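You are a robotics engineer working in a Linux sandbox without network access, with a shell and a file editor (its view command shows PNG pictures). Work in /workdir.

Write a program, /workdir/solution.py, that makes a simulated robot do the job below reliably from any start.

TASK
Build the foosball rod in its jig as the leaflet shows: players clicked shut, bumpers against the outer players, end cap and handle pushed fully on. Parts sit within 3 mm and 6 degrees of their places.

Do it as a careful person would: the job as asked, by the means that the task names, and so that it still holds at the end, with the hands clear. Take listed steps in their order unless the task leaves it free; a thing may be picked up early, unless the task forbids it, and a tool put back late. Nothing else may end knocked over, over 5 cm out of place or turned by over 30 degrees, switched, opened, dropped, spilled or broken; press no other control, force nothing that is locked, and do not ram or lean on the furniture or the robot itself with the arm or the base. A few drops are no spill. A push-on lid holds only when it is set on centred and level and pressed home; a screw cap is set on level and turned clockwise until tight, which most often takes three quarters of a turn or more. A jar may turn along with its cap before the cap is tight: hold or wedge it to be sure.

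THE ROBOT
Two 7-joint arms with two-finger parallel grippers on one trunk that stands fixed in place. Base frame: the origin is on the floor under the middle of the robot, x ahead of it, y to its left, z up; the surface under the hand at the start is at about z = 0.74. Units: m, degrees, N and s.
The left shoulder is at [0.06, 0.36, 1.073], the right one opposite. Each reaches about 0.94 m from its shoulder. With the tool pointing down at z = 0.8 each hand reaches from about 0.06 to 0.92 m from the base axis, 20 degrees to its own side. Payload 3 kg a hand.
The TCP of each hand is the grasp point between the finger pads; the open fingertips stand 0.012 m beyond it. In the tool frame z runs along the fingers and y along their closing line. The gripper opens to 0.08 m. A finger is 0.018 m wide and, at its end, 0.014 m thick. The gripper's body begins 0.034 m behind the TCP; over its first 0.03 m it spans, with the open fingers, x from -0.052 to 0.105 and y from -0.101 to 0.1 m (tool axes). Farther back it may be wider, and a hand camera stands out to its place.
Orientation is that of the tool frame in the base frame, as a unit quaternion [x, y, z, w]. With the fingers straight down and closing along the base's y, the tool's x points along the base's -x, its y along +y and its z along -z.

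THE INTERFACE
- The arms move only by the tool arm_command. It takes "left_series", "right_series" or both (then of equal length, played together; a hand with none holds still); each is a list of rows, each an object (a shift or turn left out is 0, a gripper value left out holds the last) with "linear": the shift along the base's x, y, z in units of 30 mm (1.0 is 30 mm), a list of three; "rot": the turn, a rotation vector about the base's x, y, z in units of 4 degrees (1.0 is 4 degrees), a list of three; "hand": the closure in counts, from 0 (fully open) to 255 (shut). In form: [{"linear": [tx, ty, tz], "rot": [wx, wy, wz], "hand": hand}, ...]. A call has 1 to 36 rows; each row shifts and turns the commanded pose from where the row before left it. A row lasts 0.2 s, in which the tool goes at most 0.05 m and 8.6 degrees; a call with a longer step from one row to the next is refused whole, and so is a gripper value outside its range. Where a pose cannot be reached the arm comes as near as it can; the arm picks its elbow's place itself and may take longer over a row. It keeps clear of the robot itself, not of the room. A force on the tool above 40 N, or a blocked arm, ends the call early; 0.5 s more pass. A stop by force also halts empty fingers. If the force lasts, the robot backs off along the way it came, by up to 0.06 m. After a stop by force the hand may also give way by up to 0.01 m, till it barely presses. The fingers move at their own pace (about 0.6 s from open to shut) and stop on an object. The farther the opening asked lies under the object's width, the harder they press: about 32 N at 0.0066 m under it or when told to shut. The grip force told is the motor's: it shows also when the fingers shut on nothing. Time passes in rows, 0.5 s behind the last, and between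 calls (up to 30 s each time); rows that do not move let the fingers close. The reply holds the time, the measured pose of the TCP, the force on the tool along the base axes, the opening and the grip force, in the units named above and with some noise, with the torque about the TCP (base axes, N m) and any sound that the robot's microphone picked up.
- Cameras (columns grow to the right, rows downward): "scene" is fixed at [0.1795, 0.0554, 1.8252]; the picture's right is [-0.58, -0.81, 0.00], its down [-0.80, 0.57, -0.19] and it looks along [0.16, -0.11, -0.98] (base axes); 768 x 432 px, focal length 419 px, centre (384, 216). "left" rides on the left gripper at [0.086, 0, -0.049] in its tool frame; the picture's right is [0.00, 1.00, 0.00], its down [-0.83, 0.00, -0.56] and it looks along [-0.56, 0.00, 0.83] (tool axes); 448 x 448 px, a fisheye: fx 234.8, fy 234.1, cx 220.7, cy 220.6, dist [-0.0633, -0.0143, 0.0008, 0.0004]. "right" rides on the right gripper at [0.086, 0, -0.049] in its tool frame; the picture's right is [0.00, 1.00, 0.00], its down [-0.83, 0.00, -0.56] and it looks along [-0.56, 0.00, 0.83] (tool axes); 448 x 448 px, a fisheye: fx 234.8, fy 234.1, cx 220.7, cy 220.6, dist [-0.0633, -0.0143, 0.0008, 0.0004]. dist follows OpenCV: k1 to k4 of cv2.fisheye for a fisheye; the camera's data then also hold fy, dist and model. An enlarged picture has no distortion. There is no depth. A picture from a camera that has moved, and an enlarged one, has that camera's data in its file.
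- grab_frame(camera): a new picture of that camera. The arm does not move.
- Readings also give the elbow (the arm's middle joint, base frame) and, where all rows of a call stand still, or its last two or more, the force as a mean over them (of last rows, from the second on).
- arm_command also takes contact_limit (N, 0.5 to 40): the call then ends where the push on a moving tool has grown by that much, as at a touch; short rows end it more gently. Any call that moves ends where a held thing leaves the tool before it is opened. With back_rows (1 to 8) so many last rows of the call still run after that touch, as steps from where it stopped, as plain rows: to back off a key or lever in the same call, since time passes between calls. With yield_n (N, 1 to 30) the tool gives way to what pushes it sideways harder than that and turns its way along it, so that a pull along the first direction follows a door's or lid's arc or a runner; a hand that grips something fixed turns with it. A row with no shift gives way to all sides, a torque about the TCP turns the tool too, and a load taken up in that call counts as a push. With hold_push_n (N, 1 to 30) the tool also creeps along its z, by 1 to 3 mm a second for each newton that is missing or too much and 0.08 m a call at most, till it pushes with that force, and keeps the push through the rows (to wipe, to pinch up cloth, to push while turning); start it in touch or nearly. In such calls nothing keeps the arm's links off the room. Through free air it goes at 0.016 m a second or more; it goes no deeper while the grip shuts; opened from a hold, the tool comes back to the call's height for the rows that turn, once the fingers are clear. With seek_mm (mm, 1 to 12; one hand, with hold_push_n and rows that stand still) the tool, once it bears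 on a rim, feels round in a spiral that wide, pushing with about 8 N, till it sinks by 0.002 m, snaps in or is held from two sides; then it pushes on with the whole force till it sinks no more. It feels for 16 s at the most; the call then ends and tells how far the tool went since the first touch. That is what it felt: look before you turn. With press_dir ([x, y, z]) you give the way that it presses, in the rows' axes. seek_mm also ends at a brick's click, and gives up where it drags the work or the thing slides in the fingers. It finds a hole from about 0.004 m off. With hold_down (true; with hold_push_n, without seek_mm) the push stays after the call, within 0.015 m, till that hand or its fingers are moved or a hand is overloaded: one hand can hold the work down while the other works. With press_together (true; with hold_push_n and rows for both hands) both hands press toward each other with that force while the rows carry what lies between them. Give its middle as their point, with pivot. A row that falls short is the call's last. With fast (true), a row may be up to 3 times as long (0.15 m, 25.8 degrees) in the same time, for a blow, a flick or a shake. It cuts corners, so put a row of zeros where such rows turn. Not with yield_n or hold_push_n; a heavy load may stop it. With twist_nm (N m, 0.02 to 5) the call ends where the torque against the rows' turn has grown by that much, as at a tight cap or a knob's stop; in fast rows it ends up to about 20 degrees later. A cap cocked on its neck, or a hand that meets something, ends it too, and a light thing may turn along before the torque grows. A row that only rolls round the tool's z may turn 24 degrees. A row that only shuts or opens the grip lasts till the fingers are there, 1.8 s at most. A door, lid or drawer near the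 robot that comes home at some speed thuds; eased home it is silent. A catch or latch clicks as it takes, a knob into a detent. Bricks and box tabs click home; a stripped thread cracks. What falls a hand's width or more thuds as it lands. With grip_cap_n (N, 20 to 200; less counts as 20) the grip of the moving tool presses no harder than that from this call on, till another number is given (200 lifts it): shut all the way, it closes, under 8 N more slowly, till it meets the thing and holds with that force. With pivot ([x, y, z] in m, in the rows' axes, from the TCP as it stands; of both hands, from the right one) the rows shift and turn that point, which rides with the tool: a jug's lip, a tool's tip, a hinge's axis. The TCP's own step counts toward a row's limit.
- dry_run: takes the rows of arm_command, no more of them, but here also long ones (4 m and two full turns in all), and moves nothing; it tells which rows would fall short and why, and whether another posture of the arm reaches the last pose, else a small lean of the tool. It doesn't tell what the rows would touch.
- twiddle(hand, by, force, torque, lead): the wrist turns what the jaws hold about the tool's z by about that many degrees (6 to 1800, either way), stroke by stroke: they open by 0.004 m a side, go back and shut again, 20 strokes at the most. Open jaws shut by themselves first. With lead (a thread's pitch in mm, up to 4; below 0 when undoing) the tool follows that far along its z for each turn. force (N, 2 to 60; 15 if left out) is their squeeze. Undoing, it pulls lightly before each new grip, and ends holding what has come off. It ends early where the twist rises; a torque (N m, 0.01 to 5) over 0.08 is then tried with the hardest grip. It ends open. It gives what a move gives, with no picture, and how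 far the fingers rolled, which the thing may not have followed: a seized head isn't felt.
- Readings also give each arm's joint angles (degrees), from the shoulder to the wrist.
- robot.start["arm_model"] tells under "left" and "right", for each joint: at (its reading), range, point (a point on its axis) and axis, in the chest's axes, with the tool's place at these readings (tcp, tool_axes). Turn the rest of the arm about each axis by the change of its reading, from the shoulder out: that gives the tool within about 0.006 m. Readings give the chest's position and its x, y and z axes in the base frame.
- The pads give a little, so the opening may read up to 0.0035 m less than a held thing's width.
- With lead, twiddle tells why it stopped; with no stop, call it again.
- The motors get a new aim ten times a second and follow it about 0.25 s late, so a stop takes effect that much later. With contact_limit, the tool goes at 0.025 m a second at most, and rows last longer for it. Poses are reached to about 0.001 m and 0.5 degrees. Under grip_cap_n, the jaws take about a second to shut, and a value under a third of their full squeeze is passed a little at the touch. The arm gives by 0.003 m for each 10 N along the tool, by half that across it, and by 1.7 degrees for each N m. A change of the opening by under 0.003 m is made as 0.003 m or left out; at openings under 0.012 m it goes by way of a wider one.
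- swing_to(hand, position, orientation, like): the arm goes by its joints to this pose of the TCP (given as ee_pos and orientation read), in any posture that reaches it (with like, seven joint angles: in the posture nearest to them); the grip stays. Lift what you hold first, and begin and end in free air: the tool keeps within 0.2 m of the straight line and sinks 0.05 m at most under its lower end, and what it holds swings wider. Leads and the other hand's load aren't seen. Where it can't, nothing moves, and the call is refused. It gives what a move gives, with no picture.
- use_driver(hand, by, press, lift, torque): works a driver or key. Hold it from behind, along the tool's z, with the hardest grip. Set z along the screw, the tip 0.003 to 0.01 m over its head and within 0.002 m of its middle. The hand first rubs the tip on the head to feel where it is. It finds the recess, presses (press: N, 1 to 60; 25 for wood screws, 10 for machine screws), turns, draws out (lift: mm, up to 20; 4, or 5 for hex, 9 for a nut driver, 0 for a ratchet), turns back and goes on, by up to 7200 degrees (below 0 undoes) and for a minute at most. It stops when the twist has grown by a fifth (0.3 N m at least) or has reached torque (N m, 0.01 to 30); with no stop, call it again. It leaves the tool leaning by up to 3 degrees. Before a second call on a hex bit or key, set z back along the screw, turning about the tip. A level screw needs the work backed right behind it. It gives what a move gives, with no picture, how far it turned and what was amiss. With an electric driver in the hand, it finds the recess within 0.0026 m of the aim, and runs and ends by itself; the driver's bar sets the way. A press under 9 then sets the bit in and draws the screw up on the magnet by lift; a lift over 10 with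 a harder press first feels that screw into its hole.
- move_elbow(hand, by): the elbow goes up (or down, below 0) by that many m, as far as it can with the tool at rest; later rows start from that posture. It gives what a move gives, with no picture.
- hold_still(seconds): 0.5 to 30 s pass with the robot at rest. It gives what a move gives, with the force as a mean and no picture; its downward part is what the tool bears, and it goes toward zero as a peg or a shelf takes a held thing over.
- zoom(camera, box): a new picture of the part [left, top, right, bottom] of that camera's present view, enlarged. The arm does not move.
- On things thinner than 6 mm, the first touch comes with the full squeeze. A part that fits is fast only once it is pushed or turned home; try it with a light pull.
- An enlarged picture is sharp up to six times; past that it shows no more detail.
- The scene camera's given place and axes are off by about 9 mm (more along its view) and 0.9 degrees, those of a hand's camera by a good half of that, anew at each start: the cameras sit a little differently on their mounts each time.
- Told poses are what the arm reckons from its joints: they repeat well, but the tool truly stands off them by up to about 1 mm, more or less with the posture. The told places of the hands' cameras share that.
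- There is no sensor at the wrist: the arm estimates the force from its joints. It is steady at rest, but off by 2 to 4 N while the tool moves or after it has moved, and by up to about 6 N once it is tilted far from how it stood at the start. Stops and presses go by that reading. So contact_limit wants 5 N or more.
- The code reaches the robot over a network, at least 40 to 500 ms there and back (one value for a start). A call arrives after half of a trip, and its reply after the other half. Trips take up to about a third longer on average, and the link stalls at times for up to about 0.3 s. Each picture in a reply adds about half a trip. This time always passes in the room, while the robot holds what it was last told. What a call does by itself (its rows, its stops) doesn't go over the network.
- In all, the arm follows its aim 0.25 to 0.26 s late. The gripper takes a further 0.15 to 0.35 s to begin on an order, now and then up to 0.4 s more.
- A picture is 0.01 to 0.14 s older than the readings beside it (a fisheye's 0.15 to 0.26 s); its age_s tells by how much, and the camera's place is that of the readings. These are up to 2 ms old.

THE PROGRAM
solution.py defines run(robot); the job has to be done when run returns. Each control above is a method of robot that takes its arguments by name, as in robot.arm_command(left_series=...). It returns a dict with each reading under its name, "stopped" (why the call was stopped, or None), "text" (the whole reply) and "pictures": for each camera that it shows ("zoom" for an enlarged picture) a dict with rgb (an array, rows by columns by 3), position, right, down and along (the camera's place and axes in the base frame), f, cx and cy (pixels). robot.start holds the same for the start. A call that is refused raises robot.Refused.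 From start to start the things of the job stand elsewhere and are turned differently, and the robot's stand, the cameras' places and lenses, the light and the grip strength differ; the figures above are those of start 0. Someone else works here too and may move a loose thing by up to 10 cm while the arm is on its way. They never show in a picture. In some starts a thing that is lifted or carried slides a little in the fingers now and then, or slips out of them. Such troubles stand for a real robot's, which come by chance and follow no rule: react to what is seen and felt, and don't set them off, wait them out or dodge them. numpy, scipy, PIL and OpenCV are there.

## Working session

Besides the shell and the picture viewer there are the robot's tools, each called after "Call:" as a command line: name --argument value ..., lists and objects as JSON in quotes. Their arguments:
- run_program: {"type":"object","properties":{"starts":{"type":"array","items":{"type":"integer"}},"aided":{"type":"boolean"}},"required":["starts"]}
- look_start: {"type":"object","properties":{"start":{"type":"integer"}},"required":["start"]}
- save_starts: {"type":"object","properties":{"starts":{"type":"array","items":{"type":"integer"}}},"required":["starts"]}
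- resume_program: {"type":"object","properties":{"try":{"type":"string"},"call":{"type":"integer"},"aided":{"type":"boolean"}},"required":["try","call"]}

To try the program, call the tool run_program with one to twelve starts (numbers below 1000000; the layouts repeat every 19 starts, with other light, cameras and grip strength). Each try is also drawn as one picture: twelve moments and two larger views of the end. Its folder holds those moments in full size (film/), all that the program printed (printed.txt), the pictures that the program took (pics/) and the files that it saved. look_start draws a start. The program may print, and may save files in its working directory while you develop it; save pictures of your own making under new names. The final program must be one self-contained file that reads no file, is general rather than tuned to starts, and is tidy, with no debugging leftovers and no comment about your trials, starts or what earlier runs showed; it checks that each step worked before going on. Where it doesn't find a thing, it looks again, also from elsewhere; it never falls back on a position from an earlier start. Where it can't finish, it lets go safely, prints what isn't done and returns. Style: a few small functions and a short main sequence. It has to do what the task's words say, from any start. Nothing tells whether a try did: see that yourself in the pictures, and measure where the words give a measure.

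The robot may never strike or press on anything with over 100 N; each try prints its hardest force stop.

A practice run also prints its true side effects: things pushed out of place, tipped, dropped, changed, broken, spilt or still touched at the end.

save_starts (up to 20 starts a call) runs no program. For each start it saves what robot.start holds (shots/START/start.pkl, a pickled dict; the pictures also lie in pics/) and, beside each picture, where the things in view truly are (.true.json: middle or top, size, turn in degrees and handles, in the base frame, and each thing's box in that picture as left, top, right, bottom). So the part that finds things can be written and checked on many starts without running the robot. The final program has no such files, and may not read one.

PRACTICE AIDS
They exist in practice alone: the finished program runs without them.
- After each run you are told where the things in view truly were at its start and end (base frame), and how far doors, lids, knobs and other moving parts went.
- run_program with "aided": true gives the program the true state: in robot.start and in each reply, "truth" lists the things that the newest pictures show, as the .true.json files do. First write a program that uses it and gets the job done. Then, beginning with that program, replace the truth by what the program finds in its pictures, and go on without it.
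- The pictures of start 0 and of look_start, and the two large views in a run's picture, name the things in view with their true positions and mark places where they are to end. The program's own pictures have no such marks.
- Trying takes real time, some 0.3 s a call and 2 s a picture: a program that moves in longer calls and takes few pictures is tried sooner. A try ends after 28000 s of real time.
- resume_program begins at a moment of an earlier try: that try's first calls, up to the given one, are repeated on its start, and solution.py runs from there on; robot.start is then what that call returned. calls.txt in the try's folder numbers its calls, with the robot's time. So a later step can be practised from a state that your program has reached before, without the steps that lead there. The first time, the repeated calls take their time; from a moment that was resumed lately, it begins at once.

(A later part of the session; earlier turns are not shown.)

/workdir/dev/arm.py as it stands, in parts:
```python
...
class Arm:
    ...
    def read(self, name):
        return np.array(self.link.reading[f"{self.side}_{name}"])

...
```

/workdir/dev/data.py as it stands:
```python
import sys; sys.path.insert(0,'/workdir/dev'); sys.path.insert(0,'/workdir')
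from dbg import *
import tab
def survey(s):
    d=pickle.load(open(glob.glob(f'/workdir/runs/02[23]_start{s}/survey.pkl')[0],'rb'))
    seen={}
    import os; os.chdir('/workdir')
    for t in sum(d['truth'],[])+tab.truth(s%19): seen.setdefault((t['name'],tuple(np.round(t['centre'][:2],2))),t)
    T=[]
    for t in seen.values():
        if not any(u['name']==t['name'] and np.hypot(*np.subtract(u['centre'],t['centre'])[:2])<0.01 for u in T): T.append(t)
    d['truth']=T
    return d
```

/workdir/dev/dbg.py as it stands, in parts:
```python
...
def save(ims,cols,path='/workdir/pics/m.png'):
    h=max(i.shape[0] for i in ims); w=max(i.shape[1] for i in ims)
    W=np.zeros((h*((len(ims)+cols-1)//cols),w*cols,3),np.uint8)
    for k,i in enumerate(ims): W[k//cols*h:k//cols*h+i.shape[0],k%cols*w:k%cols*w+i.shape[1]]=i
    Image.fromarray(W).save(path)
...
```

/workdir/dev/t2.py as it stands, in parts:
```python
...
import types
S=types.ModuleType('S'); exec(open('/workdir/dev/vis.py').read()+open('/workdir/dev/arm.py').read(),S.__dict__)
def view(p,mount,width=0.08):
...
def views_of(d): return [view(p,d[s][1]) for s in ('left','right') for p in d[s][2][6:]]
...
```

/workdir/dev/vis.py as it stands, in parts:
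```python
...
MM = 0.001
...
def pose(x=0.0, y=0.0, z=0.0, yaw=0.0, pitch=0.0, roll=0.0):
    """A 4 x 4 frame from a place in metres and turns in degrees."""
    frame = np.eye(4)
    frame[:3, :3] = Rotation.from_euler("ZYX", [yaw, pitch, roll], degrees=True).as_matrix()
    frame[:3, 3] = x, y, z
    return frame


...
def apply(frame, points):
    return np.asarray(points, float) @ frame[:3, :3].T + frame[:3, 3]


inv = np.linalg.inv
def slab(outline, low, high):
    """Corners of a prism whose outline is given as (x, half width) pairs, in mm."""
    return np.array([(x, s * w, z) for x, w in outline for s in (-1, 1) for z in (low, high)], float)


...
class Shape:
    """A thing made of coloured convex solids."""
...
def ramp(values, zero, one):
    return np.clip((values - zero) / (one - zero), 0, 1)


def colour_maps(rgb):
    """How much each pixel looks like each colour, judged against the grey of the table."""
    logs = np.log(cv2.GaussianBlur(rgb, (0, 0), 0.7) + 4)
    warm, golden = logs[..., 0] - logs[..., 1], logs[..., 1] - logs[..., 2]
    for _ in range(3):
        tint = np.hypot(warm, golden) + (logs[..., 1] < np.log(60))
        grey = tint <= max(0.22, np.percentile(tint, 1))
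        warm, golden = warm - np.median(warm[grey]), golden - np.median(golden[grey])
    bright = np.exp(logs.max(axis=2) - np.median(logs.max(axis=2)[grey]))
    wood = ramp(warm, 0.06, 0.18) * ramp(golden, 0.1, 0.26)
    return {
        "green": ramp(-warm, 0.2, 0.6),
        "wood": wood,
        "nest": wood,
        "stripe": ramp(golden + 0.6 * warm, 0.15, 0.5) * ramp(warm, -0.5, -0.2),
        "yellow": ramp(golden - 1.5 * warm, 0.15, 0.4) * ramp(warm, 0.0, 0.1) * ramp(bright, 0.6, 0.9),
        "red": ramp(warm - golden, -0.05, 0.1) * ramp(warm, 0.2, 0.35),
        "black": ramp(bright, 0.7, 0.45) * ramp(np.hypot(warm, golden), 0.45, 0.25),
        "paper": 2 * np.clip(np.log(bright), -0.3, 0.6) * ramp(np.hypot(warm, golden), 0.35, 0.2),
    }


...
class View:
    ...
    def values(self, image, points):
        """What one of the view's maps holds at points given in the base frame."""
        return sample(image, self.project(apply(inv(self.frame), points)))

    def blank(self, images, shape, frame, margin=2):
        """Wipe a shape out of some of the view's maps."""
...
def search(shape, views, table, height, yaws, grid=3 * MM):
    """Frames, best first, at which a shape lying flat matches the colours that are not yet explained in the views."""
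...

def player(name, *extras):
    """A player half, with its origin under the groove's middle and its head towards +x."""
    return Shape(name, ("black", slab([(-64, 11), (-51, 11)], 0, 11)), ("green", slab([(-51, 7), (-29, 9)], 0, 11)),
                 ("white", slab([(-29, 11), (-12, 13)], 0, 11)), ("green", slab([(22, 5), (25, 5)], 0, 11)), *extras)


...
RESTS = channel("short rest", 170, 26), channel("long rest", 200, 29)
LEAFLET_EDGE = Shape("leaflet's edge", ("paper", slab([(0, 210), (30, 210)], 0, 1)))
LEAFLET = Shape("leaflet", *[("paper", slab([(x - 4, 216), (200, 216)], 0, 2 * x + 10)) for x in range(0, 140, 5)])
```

```bash
cd /workdir && cat dev/expbase.py dev/exp5.py dev/exp7.py tab.py
```

```text
import pickle, time
np.set_printoptions(suppress=True, linewidth=170)
def six(T): return np.round(numbers(T) * [1000, 1000, 1000, 1, 1, 1], 2)
def show(arm, tag=""):
    r = arm.link.reading
    print("%-10s t=%.1f" % (tag, r["time"]), arm.side[0], six(arm.frame), "F", r[arm.side + "_contact_force"], "T", r[arm.side + "_ft_torque"], "w", r[arm.side + "_gripper_width"], r[arm.side + "_grip_force"], (r["stopped"] or "")[:70],
          [l for l in r["text"].split("\n") if l.strip() and not l.startswith(("left", "right", "chest", "time", "truth", "stopped in"))] or "")
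def truths(link, *names):
    for t in link.reading.get("truth", []):
        if any(n in t["name"] for n in names): print("   truth", t["name"], t["centre"], t["yaw"], t["tilt"], t["foot_top_z"])
def setup(robot):
    link = Link(robot)
    left, right = Arm(link, "left"), Arm(link, "right")
    d = lambda x, y, z, a, b, c: pose(x * MM, y * MM, z * MM, a, b, c)
    left.mount, right.mount = d(-0.42, -6.66, -0.47, 0.08, -0.03, -0.45), d(2.09, -1.03, 0.88, -0.46, -0.52, -0.32)
    return link, left, right, pose(0.5096, -0.1502, 0.74)
def over(arm, T, h=0.85):
    arm.move(at_height(arm.frame, max(h, arm.frame[2, 3])), at_height(T, h))
def pick(arm, T, opening, width):
    over(arm, T); arm.grip(opening); arm.move(lifted(T, 0.02)); arm.settle(T); show(arm, "at")
    arm.grip(0); show(arm, "gripped"); arm.move(lifted(T, 0.005), step=0.005); arm.move(at_height(T, 0.83)); show(arm, "up")


def get_player(arm, shape, x, y, along, up):
    for attempt in range(3):
        arm.grip(0.08)
        over(arm, gaze((x, y, 0.74), 0.2, 0, 10), 0.87)
        v = arm.look()
        c = sorted([f for f, s in search(BACK, v, TABLE + 0.009, range(0, 360, 10))], key=lambda f: np.hypot(f[0, 3] - x, f[1, 3] - y))
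        P, q, _ = refine(shape, c[0], [v], (5, 5, 0, 0, 0, 8)); print("player", six(P @ pose(-0.012)), q)
        G = P @ pose(along, 0, up)
        over(arm, G); arm.grip(0.046); arm.move(lifted(G, 0.025)); v = arm.look()
        P2, q, _ = refine(shape, P, [v], (3, 3, 0, 0, 0, 3)); print("close", six(inv(P) @ P2), q)
        if q > 0.4: break
    G = P2 @ pose(along, 0, up)
    arm.move(lifted(G, 0.012)); arm.settle(G); show(arm, "at"); held = inv(arm.frame) @ P2
    arm.grip(0); show(arm, "gripped"); arm.move(at_height(G, 0.83))
    return held

def run(robot):
    link, left, right, jig = setup(robot)
    right.move(pose(0.45, -0.6, 0.95))
    for arm, T, r, to in ((left, pose(0.523, 0.117, 0.757, -85), 0.012, (0.42, 0.36)), (left, pose(0.516, 0.203, 0.756, -85), 0.0105, (0.49, 0.42)),
                          (right, pose(0.526, -0.379, 0.757, 99), 0.012, (0.63, -0.56)), (right, pose(0.543, -0.48, 0.76, 100), 0.015, (0.56, -0.66))):
        T = lifted(T, 0.0045)
        pick(arm, T, 2 * r + 0.016, 2 * r)
        P = pose(*to, 0.74 + r + 0.0045, -90 * arm.sign)
        over(arm, P, 0.83); arm.move(lifted(P, 0.01)); arm.settle(lifted(P, 0.0002))
        arm.grip(2 * r + 0.004); arm.grip(2 * r + 0.016); arm.move(lifted(P, 0.06))
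    right.move(pose(0.45, -0.6, 0.95))
    for k, (x, y) in enumerate(((0.402, 0.117), (0.372, 0.227), (0.554, 0.283))):
        held = get_player(left, BACK, x, y, 0.0025, 0.015)
        N = jig @ NESTS[2 - k]
        over(left, N @ inv(held), 0.83); left.move(lifted(N @ inv(held), 0.015))
        v = left.look()
        H, q, _ = refine(BACK, left.frame @ held, [v], (3, 2, 2, 1, 3, 1)); held2 = inv(left.frame) @ H
        J, q2, _ = refine(JIG, jig, [v], (2, 2, 1, 0, 0, 0.3), reaches=(3, 2, 1.2, 0.8))
        print("held", six(held), six(held2), q, "jig", six(J), q2)
        G = J @ NESTS[2 - k] @ inv(held2)
        left.settle(lifted(G, 0.007))
        left.move(lifted(G, -0.003), step=0.002, contact_limit=6); show(left, "set")
        left.grip(0.042); left.move(lifted(G, 0.06))
    print("ROD", link.reading["time"])
    R = pose(0.625, -0.127, 0.768, 3)
    hold = {left: pose(0, 0.28, 0.0035, -90), right: pose(0, -0.28, 0.0035, 90)}
    V = []
    for arm in hold:
        over(arm, R @ hold[arm], 0.87); arm.grip(0.034); arm.move(lifted(R @ hold[arm], 0.05))
    for arm in hold:
        V.append(arm.look()); Q, q, _ = refine(ROD, R, V[-1:], (5, 5, 0, 0, 0, 1)); print("rod", six(Q), q)
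    R, q, _ = refine(ROD, R, V, (5, 5, 1, 0, 0, 1)); print("rod", six(R), q)
    def both(*Ts, step=0.01, **kw):
        paths = {a: [f @ hold[a] for s, e in zip(Ts, Ts[1:]) for f in left.steps(s, e, step)] for a in hold}
        return link.play(paths, **kw)
    for arm in hold: arm.move(lifted(R @ hold[arm], 0.01)); arm.settle(R @ hold[arm]); show(arm, "at rod")
    link.call("arm_command", left_series=[{"hand": 255}], right_series=[{"hand": 255}])
    for arm in hold: show(arm, "gripped")
    N = jig @ pose(z=FLOOR + HALF)
    both(R, at_height(R, 0.81), at_height(N, 0.81), lifted(N, 0.016))
    for arm in hold: show(arm, "above")
    V = [a.look() for a in hold]; truths(link, "rod")
    for v in V + [V]:
        Q, q, _ = refine(ROD, lifted(N, 0.016), v if isinstance(v, list) else [v], (3, 3, 1, 0.2, 0, 0.3)); print("rod", six(Q), q)
    both(lifted(N, 0.016), lifted(N, 0.0), step=0.002, contact_limit=8)
    for arm in hold: show(arm, "down")
    link.call("arm_command", left_series=[{"hand": 255 * 0.65}], right_series=[{"hand": 255 * 0.65}])
    both(N, lifted(N, 0.06))
    V = [a.look() for a in hold]; truths(link, "rod", "back")
    Q, q, _ = refine(ROD, N, V, (3, 3, 2, 0.2, 0, 0.3)); print("rod", six(Q), q)
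    left.move(pose(0.45, 0.4, 0.95))
    print("FRONTS", link.reading["time"])
    for k, (x, y) in enumerate(((0.384, -0.354), (0.438, -0.432), (0.447, -0.56))):
        held = get_player(right, FRONT, x, y, 0.018, 0.0155)
        N = jig @ NESTS[k] @ pose(z=HALF)
        over(right, N @ inv(held), 0.84); right.move(lifted(N @ inv(held), 0.018))
        v = right.look()
        H, q, _ = refine(FRONT, right.frame @ held, [v], (3, 2, 2, 1, 3, 1)); held2 = inv(right.frame) @ H
        J, q2, _ = refine(JIG, jig, [v], (2, 2, 1, 0, 0, 0.3), reaches=(3, 2, 1.2, 0.8))
        print("held", six(held), six(held2), q, "jig", six(J), q2)
        G = J @ NESTS[k] @ pose(z=HALF) @ inv(held2)
        right.settle(lifted(G, 0.008)); show(right, "above"); print(six(G))
        right.move(lifted(G, -0.003), step=0.002, contact_limit=8); show(right, "set")
        right.look(); truths(link, "front")
        right.grip(0.042); right.move(lifted(G, 0.03)); right.grip(0)
        right.look(); truths(link, "front")
        P = N @ pose(-0.003, 0, HALF + 0.012)
        right.move(lifted(P, 0.012))
        right.move(lifted(P, -0.012), step=0.002, contact_limit=30); show(right, "press")
        right.move(lifted(P, 0.06)); right.look(); truths(link, "front")


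def get_cyl(arm, shape, r, x, y, yaw, along=0.0):
    arm.grip(0.08)
    P = pose(x, y, TABLE + r, yaw)
    G = P @ pose(along, 0, 0.0045)
    over(arm, G); arm.move(lifted(G, 0.04)); v = arm.look()
    P, q, _ = refine(shape, P, [v], (5, 5, 0, 0, 0, 5), reaches=(8, 5, 3, 2, 1.2, 0.8)); print("cyl", six(P), q)
    G = P @ pose(along, 0, 0.0045)
    arm.grip(2 * r + 0.016); arm.move(lifted(G, 0.012)); arm.settle(G); held = inv(arm.frame) @ P
    arm.grip(0); show(arm, "gripped"); arm.move(at_height(G, 0.83))
    return held


def fit_on(link, arm, shape, r, half, x, y, depths, jig, along=0.0, limit=20, other=None):
    R = jig @ pose(z=FLOOR + HALF)
    held = get_cyl(arm, shape, r, x, y, -90 * arm.sign, along)
    def at(d, dx=0, dz=0):
        return R @ pose(dx * MM, arm.sign * (TIP + (d + half) * MM), dz * MM, -90 * arm.sign) @ inv(held)
    over(arm, at(30), 0.83); arm.settle(at(30)); v = arm.look()
    H, q, _ = refine(shape, arm.frame @ held, [v], (2, 1, 2, 0, 2, 1)); print("held", six(held), six(inv(arm.frame) @ H), q); held = inv(arm.frame) @ H
    Q, q, _ = refine(ROD, R, [v], (2, 2, 0, 0, 0, 0.2)); print("rod", six(Q), q); R = Q
    arm.settle(at(6))
    for d in depths:
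        s = arm.move(at(d), step=0.004, contact_limit=limit); show(arm, f"{d}"); print("      depth", round(arm.sign * (at(0)[1, 3] - arm.frame[1, 3]) / MM, 1), other and other.read("contact_force"), other and six(other.frame)[:3])
        if s or abs(arm.read("contact_force")[1]) > 28: break
    arm.look(); truths(link, "bumper", "steel", "back", "cap", "handle")
    arm.grip(2 * r + 0.012); arm.move(at_height(arm.frame, 0.86)); arm.look(); truths(link, "bumper", "steel", "cap", "handle")

def run(robot):
    link, left, right, jig = setup(robot)
    left.move(pose(y=0.0015) @ left.frame); left.grip(0.036); left.move(at_height(left.frame, 0.86), pose(0.49, 0.35, 0.88, -90))
    fit_on(link, right, BUMPER, 0.012, 11, 0.628, -0.56, (-10, -60, -180, -202), jig, -0.002, 8)
    print("CAP", link.reading["time"])
    right.move(pose(0.51, -0.15 - 0.215, 0.86, 90)); right.move(pose(0.51, -0.15 - 0.215, 0.80, 90)); right.settle(pose(0.51, -0.15 - 0.215, 0.7845, 90)); right.grip(0); show(right, "holds")
    fit_on(link, left, CAP, 0.0105, 12, 0.49, 0.417, range(0, -34, -3), jig, 0, 30, right)
    right.grip(0.04); right.move(at_height(right.frame, 0.86))
    print("HANDLE", link.reading["time"])
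    left.move(pose(0.51, -0.15 + 0.215, 0.86, -90)); left.move(pose(0.51, -0.15 + 0.215, 0.80, -90)); left.settle(pose(0.51, -0.15 + 0.215, 0.7845, -90)); left.grip(0); show(left, "holds")
    fit_on(link, right, HANDLE, 0.015, 47.5, 0.54, -0.659, [0, -5, *range(-10, -100, -8)], jig, 0, 30, left)
    left.grip(0.04); left.move(at_height(left.frame, 0.9)); left.look();  truths(link, "bumper", "steel", "player", "cap", "handle")
import json,pickle,numpy as np
def truth(i):
    seen={}
    for c in ['scene','left','right']:
        for t in json.load(open(f'shots/{i}/pics/000_{c}.true.json'))['things']:
            seen[(t['name'],tuple(t['centre']))]=t
    return list(seen.values())
if __name__=='__main__':
  for i in range(19):
    s=pickle.load(open(f'shots/{i}/start.pkl','rb'))
    print(i,'L',s['left_ee_pos'],'R',s['right_ee_pos'],'cam',s['pictures']['scene']['position'],s['pictures']['scene']['f'])
    T=truth(i)
    for n in ['player back','striped player front','steel rod','rubber bumper','end cap','rod handle','short parts rest','long parts rest','leaflet']:
        print('   ',n[:14].ljust(14),' | '.join('%.3f %.3f %.3f %4d'%(*t['centre'],t['yaw']) for t in T if t['name']==n))
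    print('   other',set(t['name'] for t in T)-set(['player back','striped player front','steel rod','rubber bumper','end cap','rod handle','short parts rest','long parts rest','leaflet','rod rest']))
```

View /workdir/pics/layouts.png

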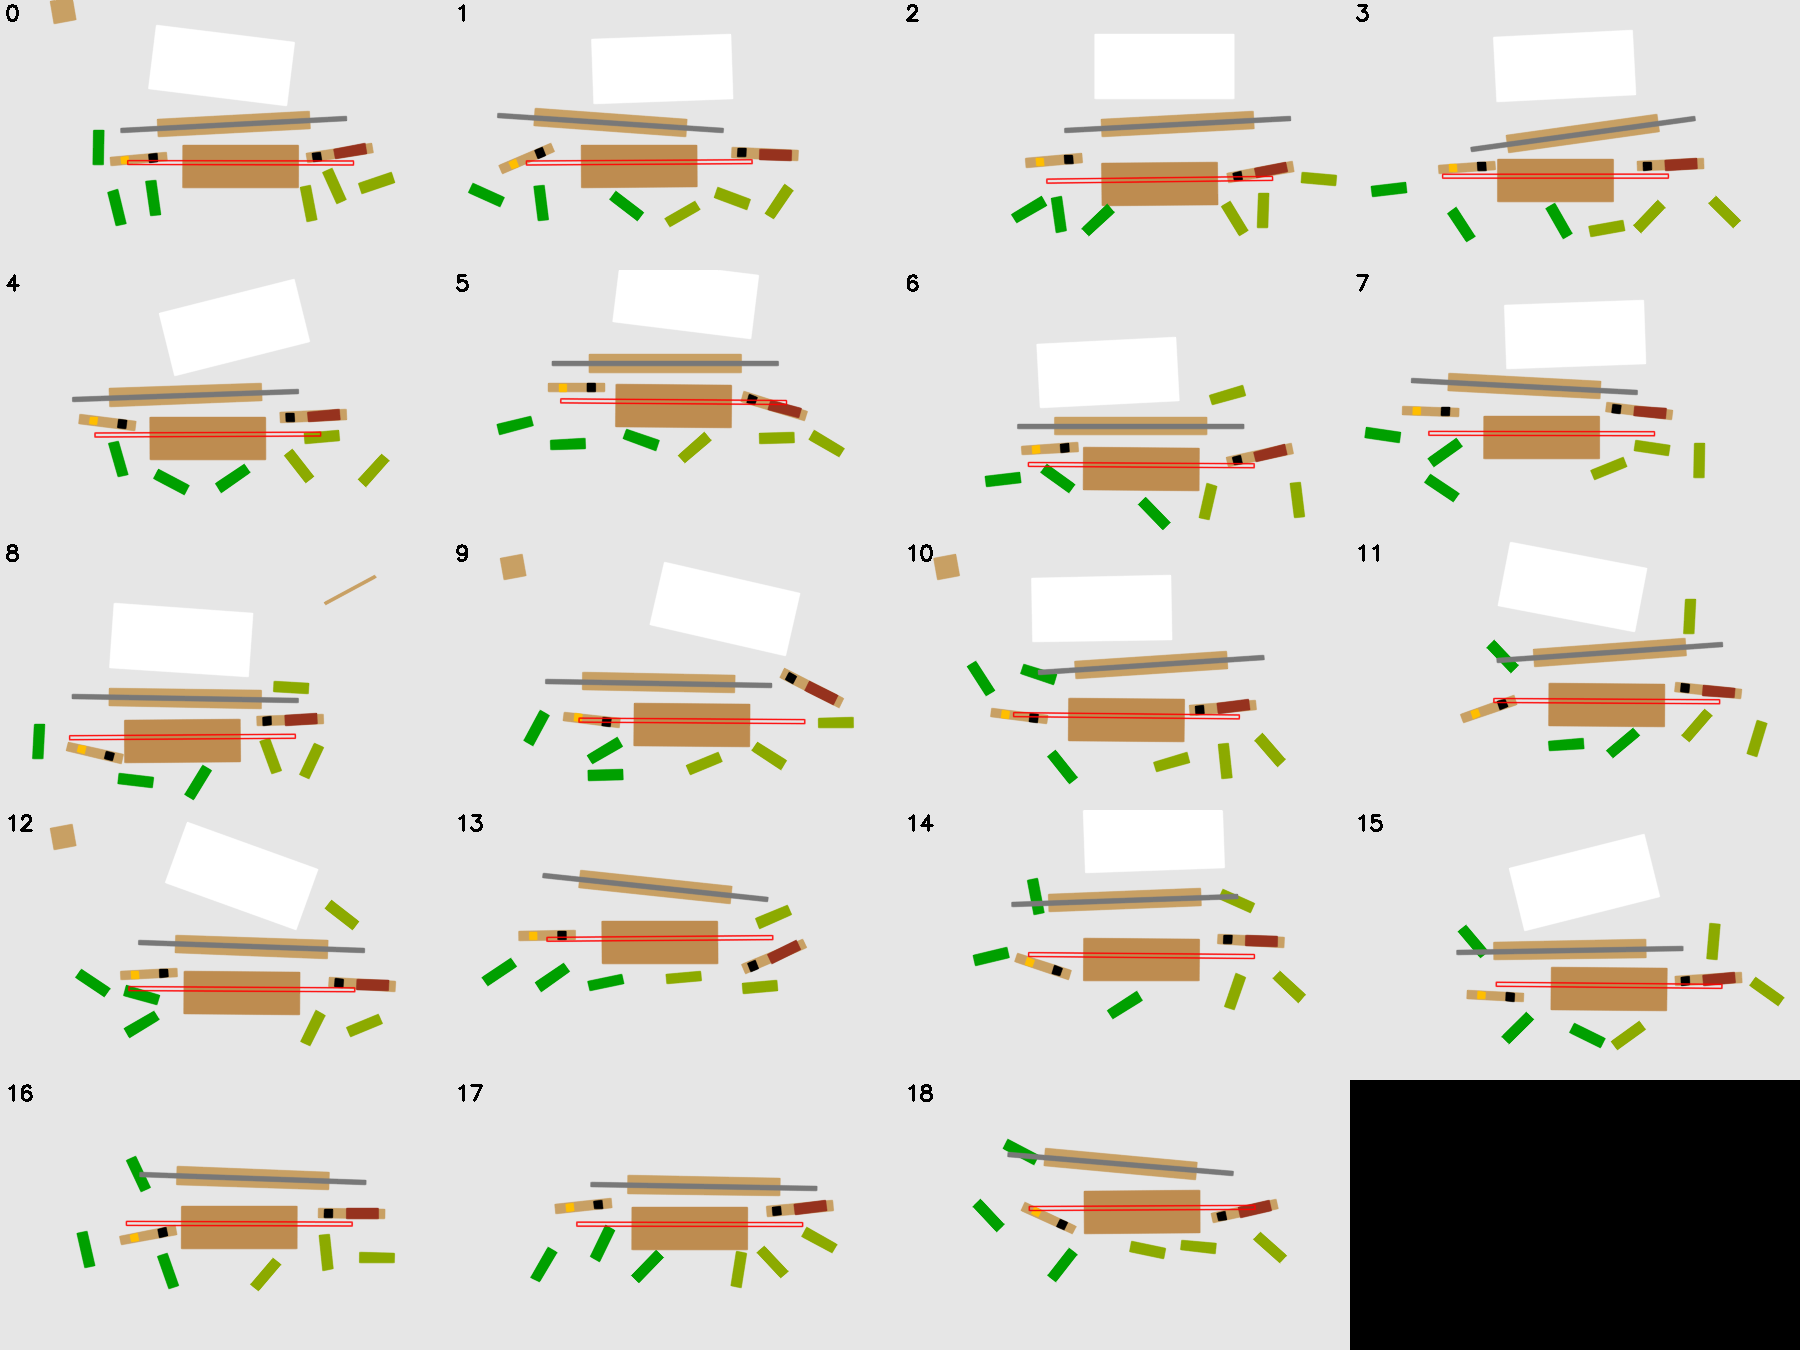

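View /workdir/start0/pics/000_scene.png

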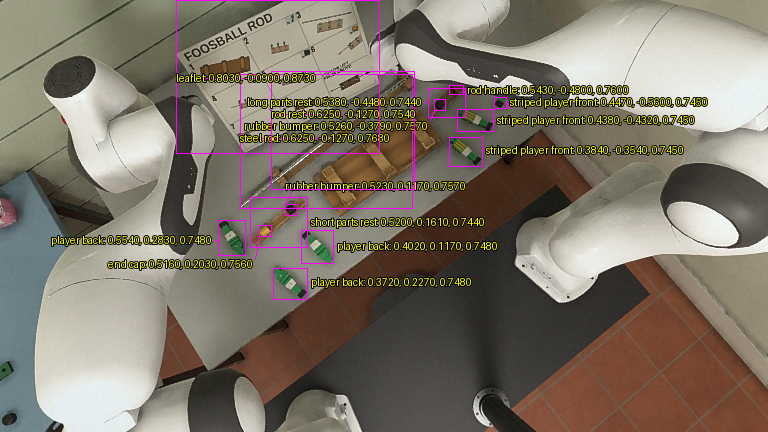

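```bash
cd /workdir && cat > dev/t3.py <<'E'
from t2 import *
ims=[]
for s in (19,20,24,26,27,29,31,34):
    d=survey(s)
    for side in ('left','right'):
        ims.append(d[side][2][6]['rgb'][::-1,::-1])
save(ims,4)
E
cd dev && python t3.py
```

```text
(no output)
```

View /workdir/pics/m.png

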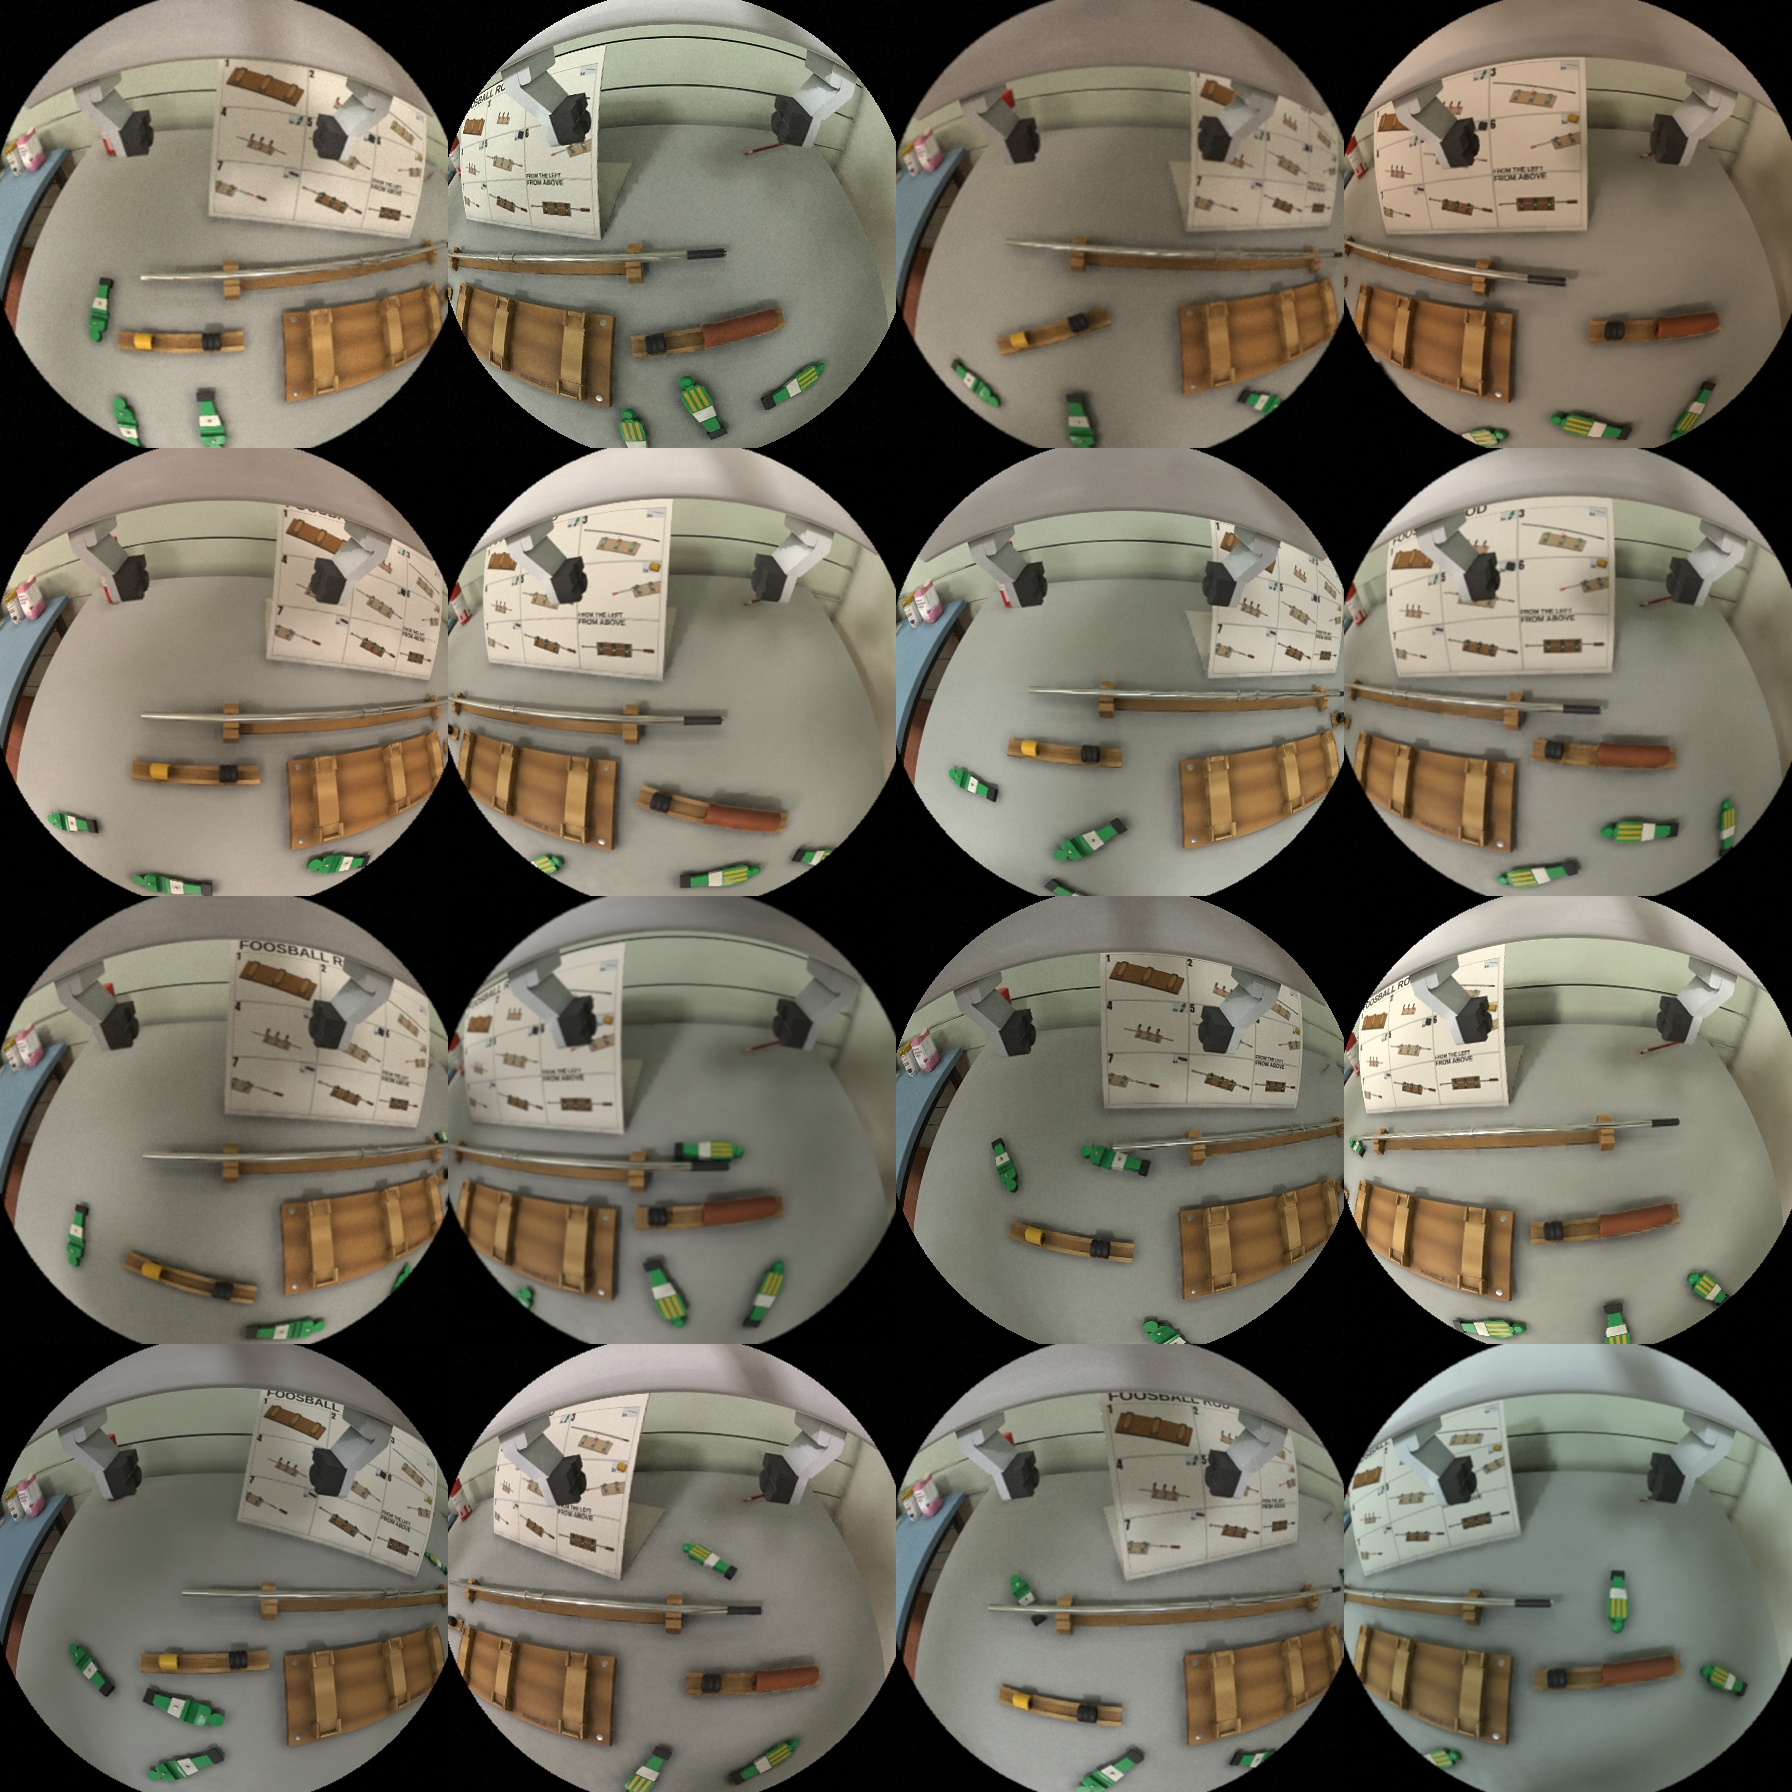

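```bash
cd /workdir && cat > dev/t3.py <<'E'
from t2 import *
import itertools
for s in range(19,38):
    if s==22: continue
    d=survey(s); V=views_of(d); jig=d['right'][0]; t0=time.time()
    T={t['name']:t for t in d['truth']}
    L=T['rod rest']; R=S.pose(*L['centre'][:2],0.74,L['yaw']+90)
    W=[V[0],V[3]]
    L=T['leaflet']; E=S.pose(*L['centre'][:2],0.74,L['yaw']+90)@S.pose(-0.0965)
    # direct hypothesis scoring
    t0=time.time()
    along=np.linspace(-0.2,0.2,15); up=np.array([0.015,0.035,0.055,0.075])
    def pts(o):
        b=np.column_stack([0*along+o*0.45,along,0*along+o*0.89+0.003])
        sd=[np.column_stack([up*0.45,0*up+k*(0.21-o),up*0.89+0.003]) for k in (-1,1)]
        return np.vstack([b,*sd])
    xs=np.mgrid[0.04:0.2:0.004,-0.2:0.2:0.008].reshape(2,-1).T
    best=[]
    G=[np.log(cv2.GaussianBlur(v.rgb,(0,0),1).sum(2)+10) for v in W]
    for yaw in np.arange(-26,27,1.5):
        o=S.apply(R,np.insert(xs,2,0,axis=1))
        sc=0
        for v,g in zip(W,G):
            a,b=[v.values(g,o[:,None]+S.apply(S.pose(yaw=yaw),pts(k))) for k in (0.005,-0.005)]
            sc=sc+np.clip(a-b,-0.2,0.2).mean(1)
        best.append((sc.max(),S.pose(*o[sc.argmax()],yaw)))
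    best.sort(key=lambda b:-b[0])
    print(s,round(best[0][0],2),six(S.inv(E)@best[0][1])[[0,1,3]],'rel rod',six(S.inv(R)@E)[[0,1,3]],round(time.time()-t0,1))
E
cd dev && python t3.py
```

```text
19 0.37 [ 4.05 -3.74  0.5 ] rel rod [ 84.66  44.39 -10.  ] 0.4
20 0.38 [ 2.75  3.06 -1.  ] rel rod [  77.58 -155.33    6.  ] 0.4
21 0.36 [ 2.29  4.34 -0.5 ] rel rod [81.48 35.78 -3.  ] 0.4
23 0.33 [-0.5  -0.82  0.5 ] rel rod [ 104.32 -175.09   12.  ] 0.4
24 0.38 [-1.48  2.07  0.5 ] rel rod [101.22 -50.24  -7.  ] 0.4
25 0.38 [ 1.37 -0.02  1.  ] rel rod [66.63 63.95  3.  ] 0.4
26 0.38 [0.46 2.   0.5 ] rel rod [  67.71 -154.04    5.  ] 0.4
27 0.36 [ 0.4   3.91 -1.  ] rel rod [79.4  20.12 -3.  ] 0.4
28 0.38 [-1.27  0.75  0.5 ] rel rod [ 133.08 -177.    -12.  ] 0.4
29 0.4 [ 0.26  1.19 -0.  ] rel rod [ 83.68 142.83  -3.  ] 0.4
30 0.38 [ 2.62  4.96 -0.  ] rel rod [112.19 123.89 -15.  ] 0.4
31 0.38 [-3.79 -4.67  0.  ] rel rod [121.05  67.27 -18.  ] 0.4
32 0.38 [ 0.86  1.87 -0.5 ] rel rod [115.34  -1.95   6.  ] 0.4
33 0.38 [ 3.69 -1.49  0.5 ] rel rod [ 88.31 -94.51   0.  ] 0.4
34 0.35 [3.94 4.49 0.5 ] rel rod [109.17 -69.26  13.  ] 0.4
35 0.37 [2.07 4.1  0.5 ] rel rod [118.22  11.77   4.  ] 0.4
36 0.38 [ 0.19 -2.08 -0.5 ] rel rod [140.03 -21.91  -6.  ] 0.4
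37 0.38 [ 1.99 -0.05 -0.5 ] rel rod [106.01 -80.01   2.  ] 0.4
```

```bash
cd /workdir && python - <<'E'
s=open('dev/vis.py').read()
s=s.replace('''        "paper": 2 * np.clip(np.log(bright), -0.3, 0.6) * ramp(np.hypot(warm, golden), 0.35, 0.2),
''','')
s=s.replace('''LEAFLET_EDGE = Shape("leaflet's edge", ("paper", slab([(0, 210), (30, 210)], 0, 1)))
''','')
s=s.replace('''def player(name''','''def find_leaflet(views, rod_rest):
    """The frame of the lower edge of the leaflet, a bright sheet that leans back behind the rod's rest."""
    def border(inset):
        spots = [(inset, y) for y in np.linspace(-0.2, 0.2, 15)]
        spots += [(up, side * (0.21 - inset)) for up in (0.015, 0.035, 0.055, 0.075) for side in (-1, 1)]
        return [(0.45 * up, y, 0.89 * up + 3 * MM) for up, y in spots]

    places = apply(rod_rest, np.mgrid[0.04:0.22:0.004, -0.25:0.25:0.008, 0:1].reshape(3, -1).T)
    shades = [np.log(cv2.GaussianBlur(view.rgb, (0, 0), 1).sum(axis=2) + 10) for view in views]
    found = []
    for yaw in np.arange(-27, 28, 1.5):
        inner, outer = (places[:, None] + apply(pose(yaw=yaw), border(inset)) for inset in (5 * MM, -5 * MM))
        scores = sum(np.clip(view.values(shade, inner) - view.values(shade, outer), -0.2, 0.2).mean(axis=1)
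                     for view, shade in zip(views, shades))
        found.append((scores.max() / (0.2 * len(views)), pose(*places[scores.argmax()], yaw)))
    return max(found, key=lambda candidate: candidate[0])


def player(name''')
open('dev/vis.py','w').write(s)
E
cat > dev/t3.py <<'E'
from t2 import *
NAMES={'player back':S.BACK,'striped player front':S.FRONT,'rubber bumper':S.BUMPER,'end cap':S.CAP,'rod handle':S.HANDLE,'short parts rest':S.RESTS[0],'long parts rest':S.RESTS[1]}
for s in map(int,sys.argv[1:]):
    d=survey(s); V=views_of(d); jig=d['right'][0]; t0=time.time()
    T={t['name']:t for t in d['truth']}
    L=T['rod rest']; R=S.pose(*L['centre'][:2],0.74,L['yaw']+90)
    for v in V:
        v.blank([v.unexplained['wood']],S.JIG,jig,4); v.blank([v.unexplained['wood']],S.ROD_REST,R,4)
    print('start',s)
    for shape,h,yaws in ((S.RESTS[1],0.006,range(0,180,5)),(S.RESTS[0],0.006,range(0,180,5)),(S.FRONT,0.009,range(0,360,10)),(S.HANDLE,0.02,range(0,180,10)),(S.CAP,0.015,range(0,180,15)),(S.BUMPER,0.017,range(0,180,15))):
        t0=time.time()
        f=S.search(shape,V,jig,h,yaws); out=[]
        for sc,F in f:
            c=S.apply(F,[-0.012*(shape is S.FRONT),0,0])
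            near=min([t for t in d['truth'] if t['name'] in NAMES and (NAMES[t['name']] is shape or (shape is S.FRONT and 'player' in t['name']))],key=lambda t:np.hypot(*(t['centre']-c)[:2]))
            e=np.hypot(*(near['centre']-c)[:2])*1000
            out.append('%.2f:%d/%d'%(sc,e,(six(F)[3]-near['yaw']+45)%90-45))
        print('  ',shape.name,*out,'t=%.1f'%(time.time()-t0))
E
cd dev && python t3.py 19 20 27 29 33 37
```

```text
start 19
   long rest 0.68:1/1 0.66:601/-4 0.39:691/-4 0.34:89/1 0.30:92/1 t=0.2
   short rest 0.76:0/0 0.72:624/5 0.41:545/5 0.40:78/0 0.34:702/5 0.31:77/0 t=0.2
   player front 0.82:0/1 0.80:1/2 0.67:1/1 0.62:1/-1 0.60:1/-4 0.59:1/-4 0.51:70/-8 0.44:42/-4 t=0.3
   handle 0.80:0/0 0.42:43/0 0.38:995/-10 0.37:294/-10 0.36:991/-10 0.35:975/-10 0.34:975/-10 0.33:45/0 t=0.1
   end cap 0.83:1/-5 0.34:11/-35 0.31:9/25 t=0.1
   bumper 0.79:0/-5 0.78:3/-9 0.59:474/-5 0.55:485/-5 0.54:136/-9 0.54:493/-5 0.52:467/-5 0.50:444/-5 t=0.1
start 20
   long rest 0.63:0/-2 0.62:723/28 0.35:808/23 0.34:90/-2 0.30:90/3 t=0.2
   short rest 0.73:1/2 0.67:742/-28 0.43:665/-23 0.40:78/-3 0.32:75/-3 0.31:820/-28 t=0.2
   player front 0.74:1/-3 0.67:2/3 0.64:1/-5 0.60:1/4 0.58:2/0 0.43:163/-7 0.43:185/33 0.43:143/0 t=0.3
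   handle 0.78:1/2 0.41:44/2 0.35:248/2 0.33:45/2 0.31:382/32 0.31:1065/2 t=0.1
   end cap 0.76:2/7 0.44:8/7 t=0.1
   bumper 0.77:2/3 0.74:0/7 0.53:429/-23 0.53:104/-23 0.52:104/3 0.50:176/-27 0.49:122/3 0.48:148/3 t=0.1
start 27
   long rest 0.62:601/-17 0.60:0/-2 0.34:688/-12 0.33:90/-2 t=0.2
   short rest 0.71:1/-2 0.64:624/13 0.42:76/-2 0.42:546/18 t=0.2
   player front 0.77:3/3 0.75:1/-3 0.63:1/0 0.56:66/-20 0.56:5/3 0.55:1/1 0.53:1/-5 0.46:42/33 t=0.3
   handle 0.80:1/-3 0.43:971/-3 0.39:45/-3 0.38:1002/7 0.35:930/-3 0.34:975/-3 0.34:989/-13 0.33:887/-3 t=0.1
   end cap 0.80:0/13 0.32:11/-32 t=0.1
   bumper 0.81:2/-2 0.64:2/-2 0.64:91/-2 0.61:559/13 0.53:549/13 0.53:74/13 0.52:536/13 0.52:99/-2 t=0.1
start 29
   long rest 0.69:1/0 0.63:621/-10 0.35:711/-10 0.35:90/0 0.31:90/0 t=0.2
   short rest 0.74:1/2 0.70:632/12 0.42:553/12 0.40:80/2 0.34:710/12 t=0.2
   player front 0.79:1/-2 0.71:2/-3 0.61:0/-1 0.59:1/4 0.56:2/1 0.45:3/4 0.44:213/-6 0.44:341/-41 t=0.3
   handle 0.74:1/-7 0.40:994/-7 0.40:44/-7 0.38:968/-7 0.37:974/-7 0.36:990/-7 0.34:975/-7 0.34:820/-7 t=0.1
   end cap 0.82:1/7 0.35:11/-23 0.31:9/37 t=0.1
   bumper 0.82:2/-5 0.76:3/7 0.64:471/7 0.56:448/7 0.56:400/7 0.55:463/7 0.53:233/-5 0.53:126/-5 t=0.1
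start 33
   long rest 0.62:1/3 0.61:624/-12 0.40:708/-12 0.31:91/-2 0.31:88/3 t=0.2
   short rest 0.71:3/3 0.65:650/18 0.41:573/18 0.41:77/3 0.30:727/13 t=0.2
   player front 0.77:2/-3 0.74:3/-2 0.65:1/-1 0.59:3/4 0.54:2/3 0.50:29/-11 0.50:49/4 0.44:78/24 t=0.3
   handle 0.78:1/2 0.38:45/2 0.37:1029/2 0.34:44/2 0.34:1003/2 0.33:1026/2 0.32:1008/2 0.32:866/-8 t=0.1
   end cap 0.79:3/18 0.42:8/-12 t=0.1
   bumper 0.76:0/3 0.73:5/3 0.59:197/18 0.54:142/3 0.52:116/-12 0.50:141/3 0.50:10/-27 0.47:156/18 t=0.1
start 37
   long rest 0.68:1/-2 0.65:587/-37 0.40:670/-37 0.37:90/-2 t=0.2
   short rest 0.76:1/0 0.72:606/35 0.43:79/0 0.42:528/35 0.37:682/40 t=0.2
   player front 0.74:2/-3 0.65:1/1 0.64:4/-2 0.59:3/1 0.53:2/-4 0.51:2/-3 0.43:83/6 0.43:140/41 t=0.3
   handle 0.80:0/-3 0.46:1001/-13 0.42:42/-3 0.39:993/-13 0.38:1002/-13 0.36:43/-3 0.35:975/-13 0.34:989/-13 t=0.1
   end cap 0.77:1/-5 0.32:12/-20 0.31:9/-5 t=0.1
   bumper 0.71:1/-12 0.69:5/-5 0.56:532/25 0.53:136/-12 0.52:456/25 0.51:135/-12 0.51:205/25 0.50:208/-12 t=0.1
```

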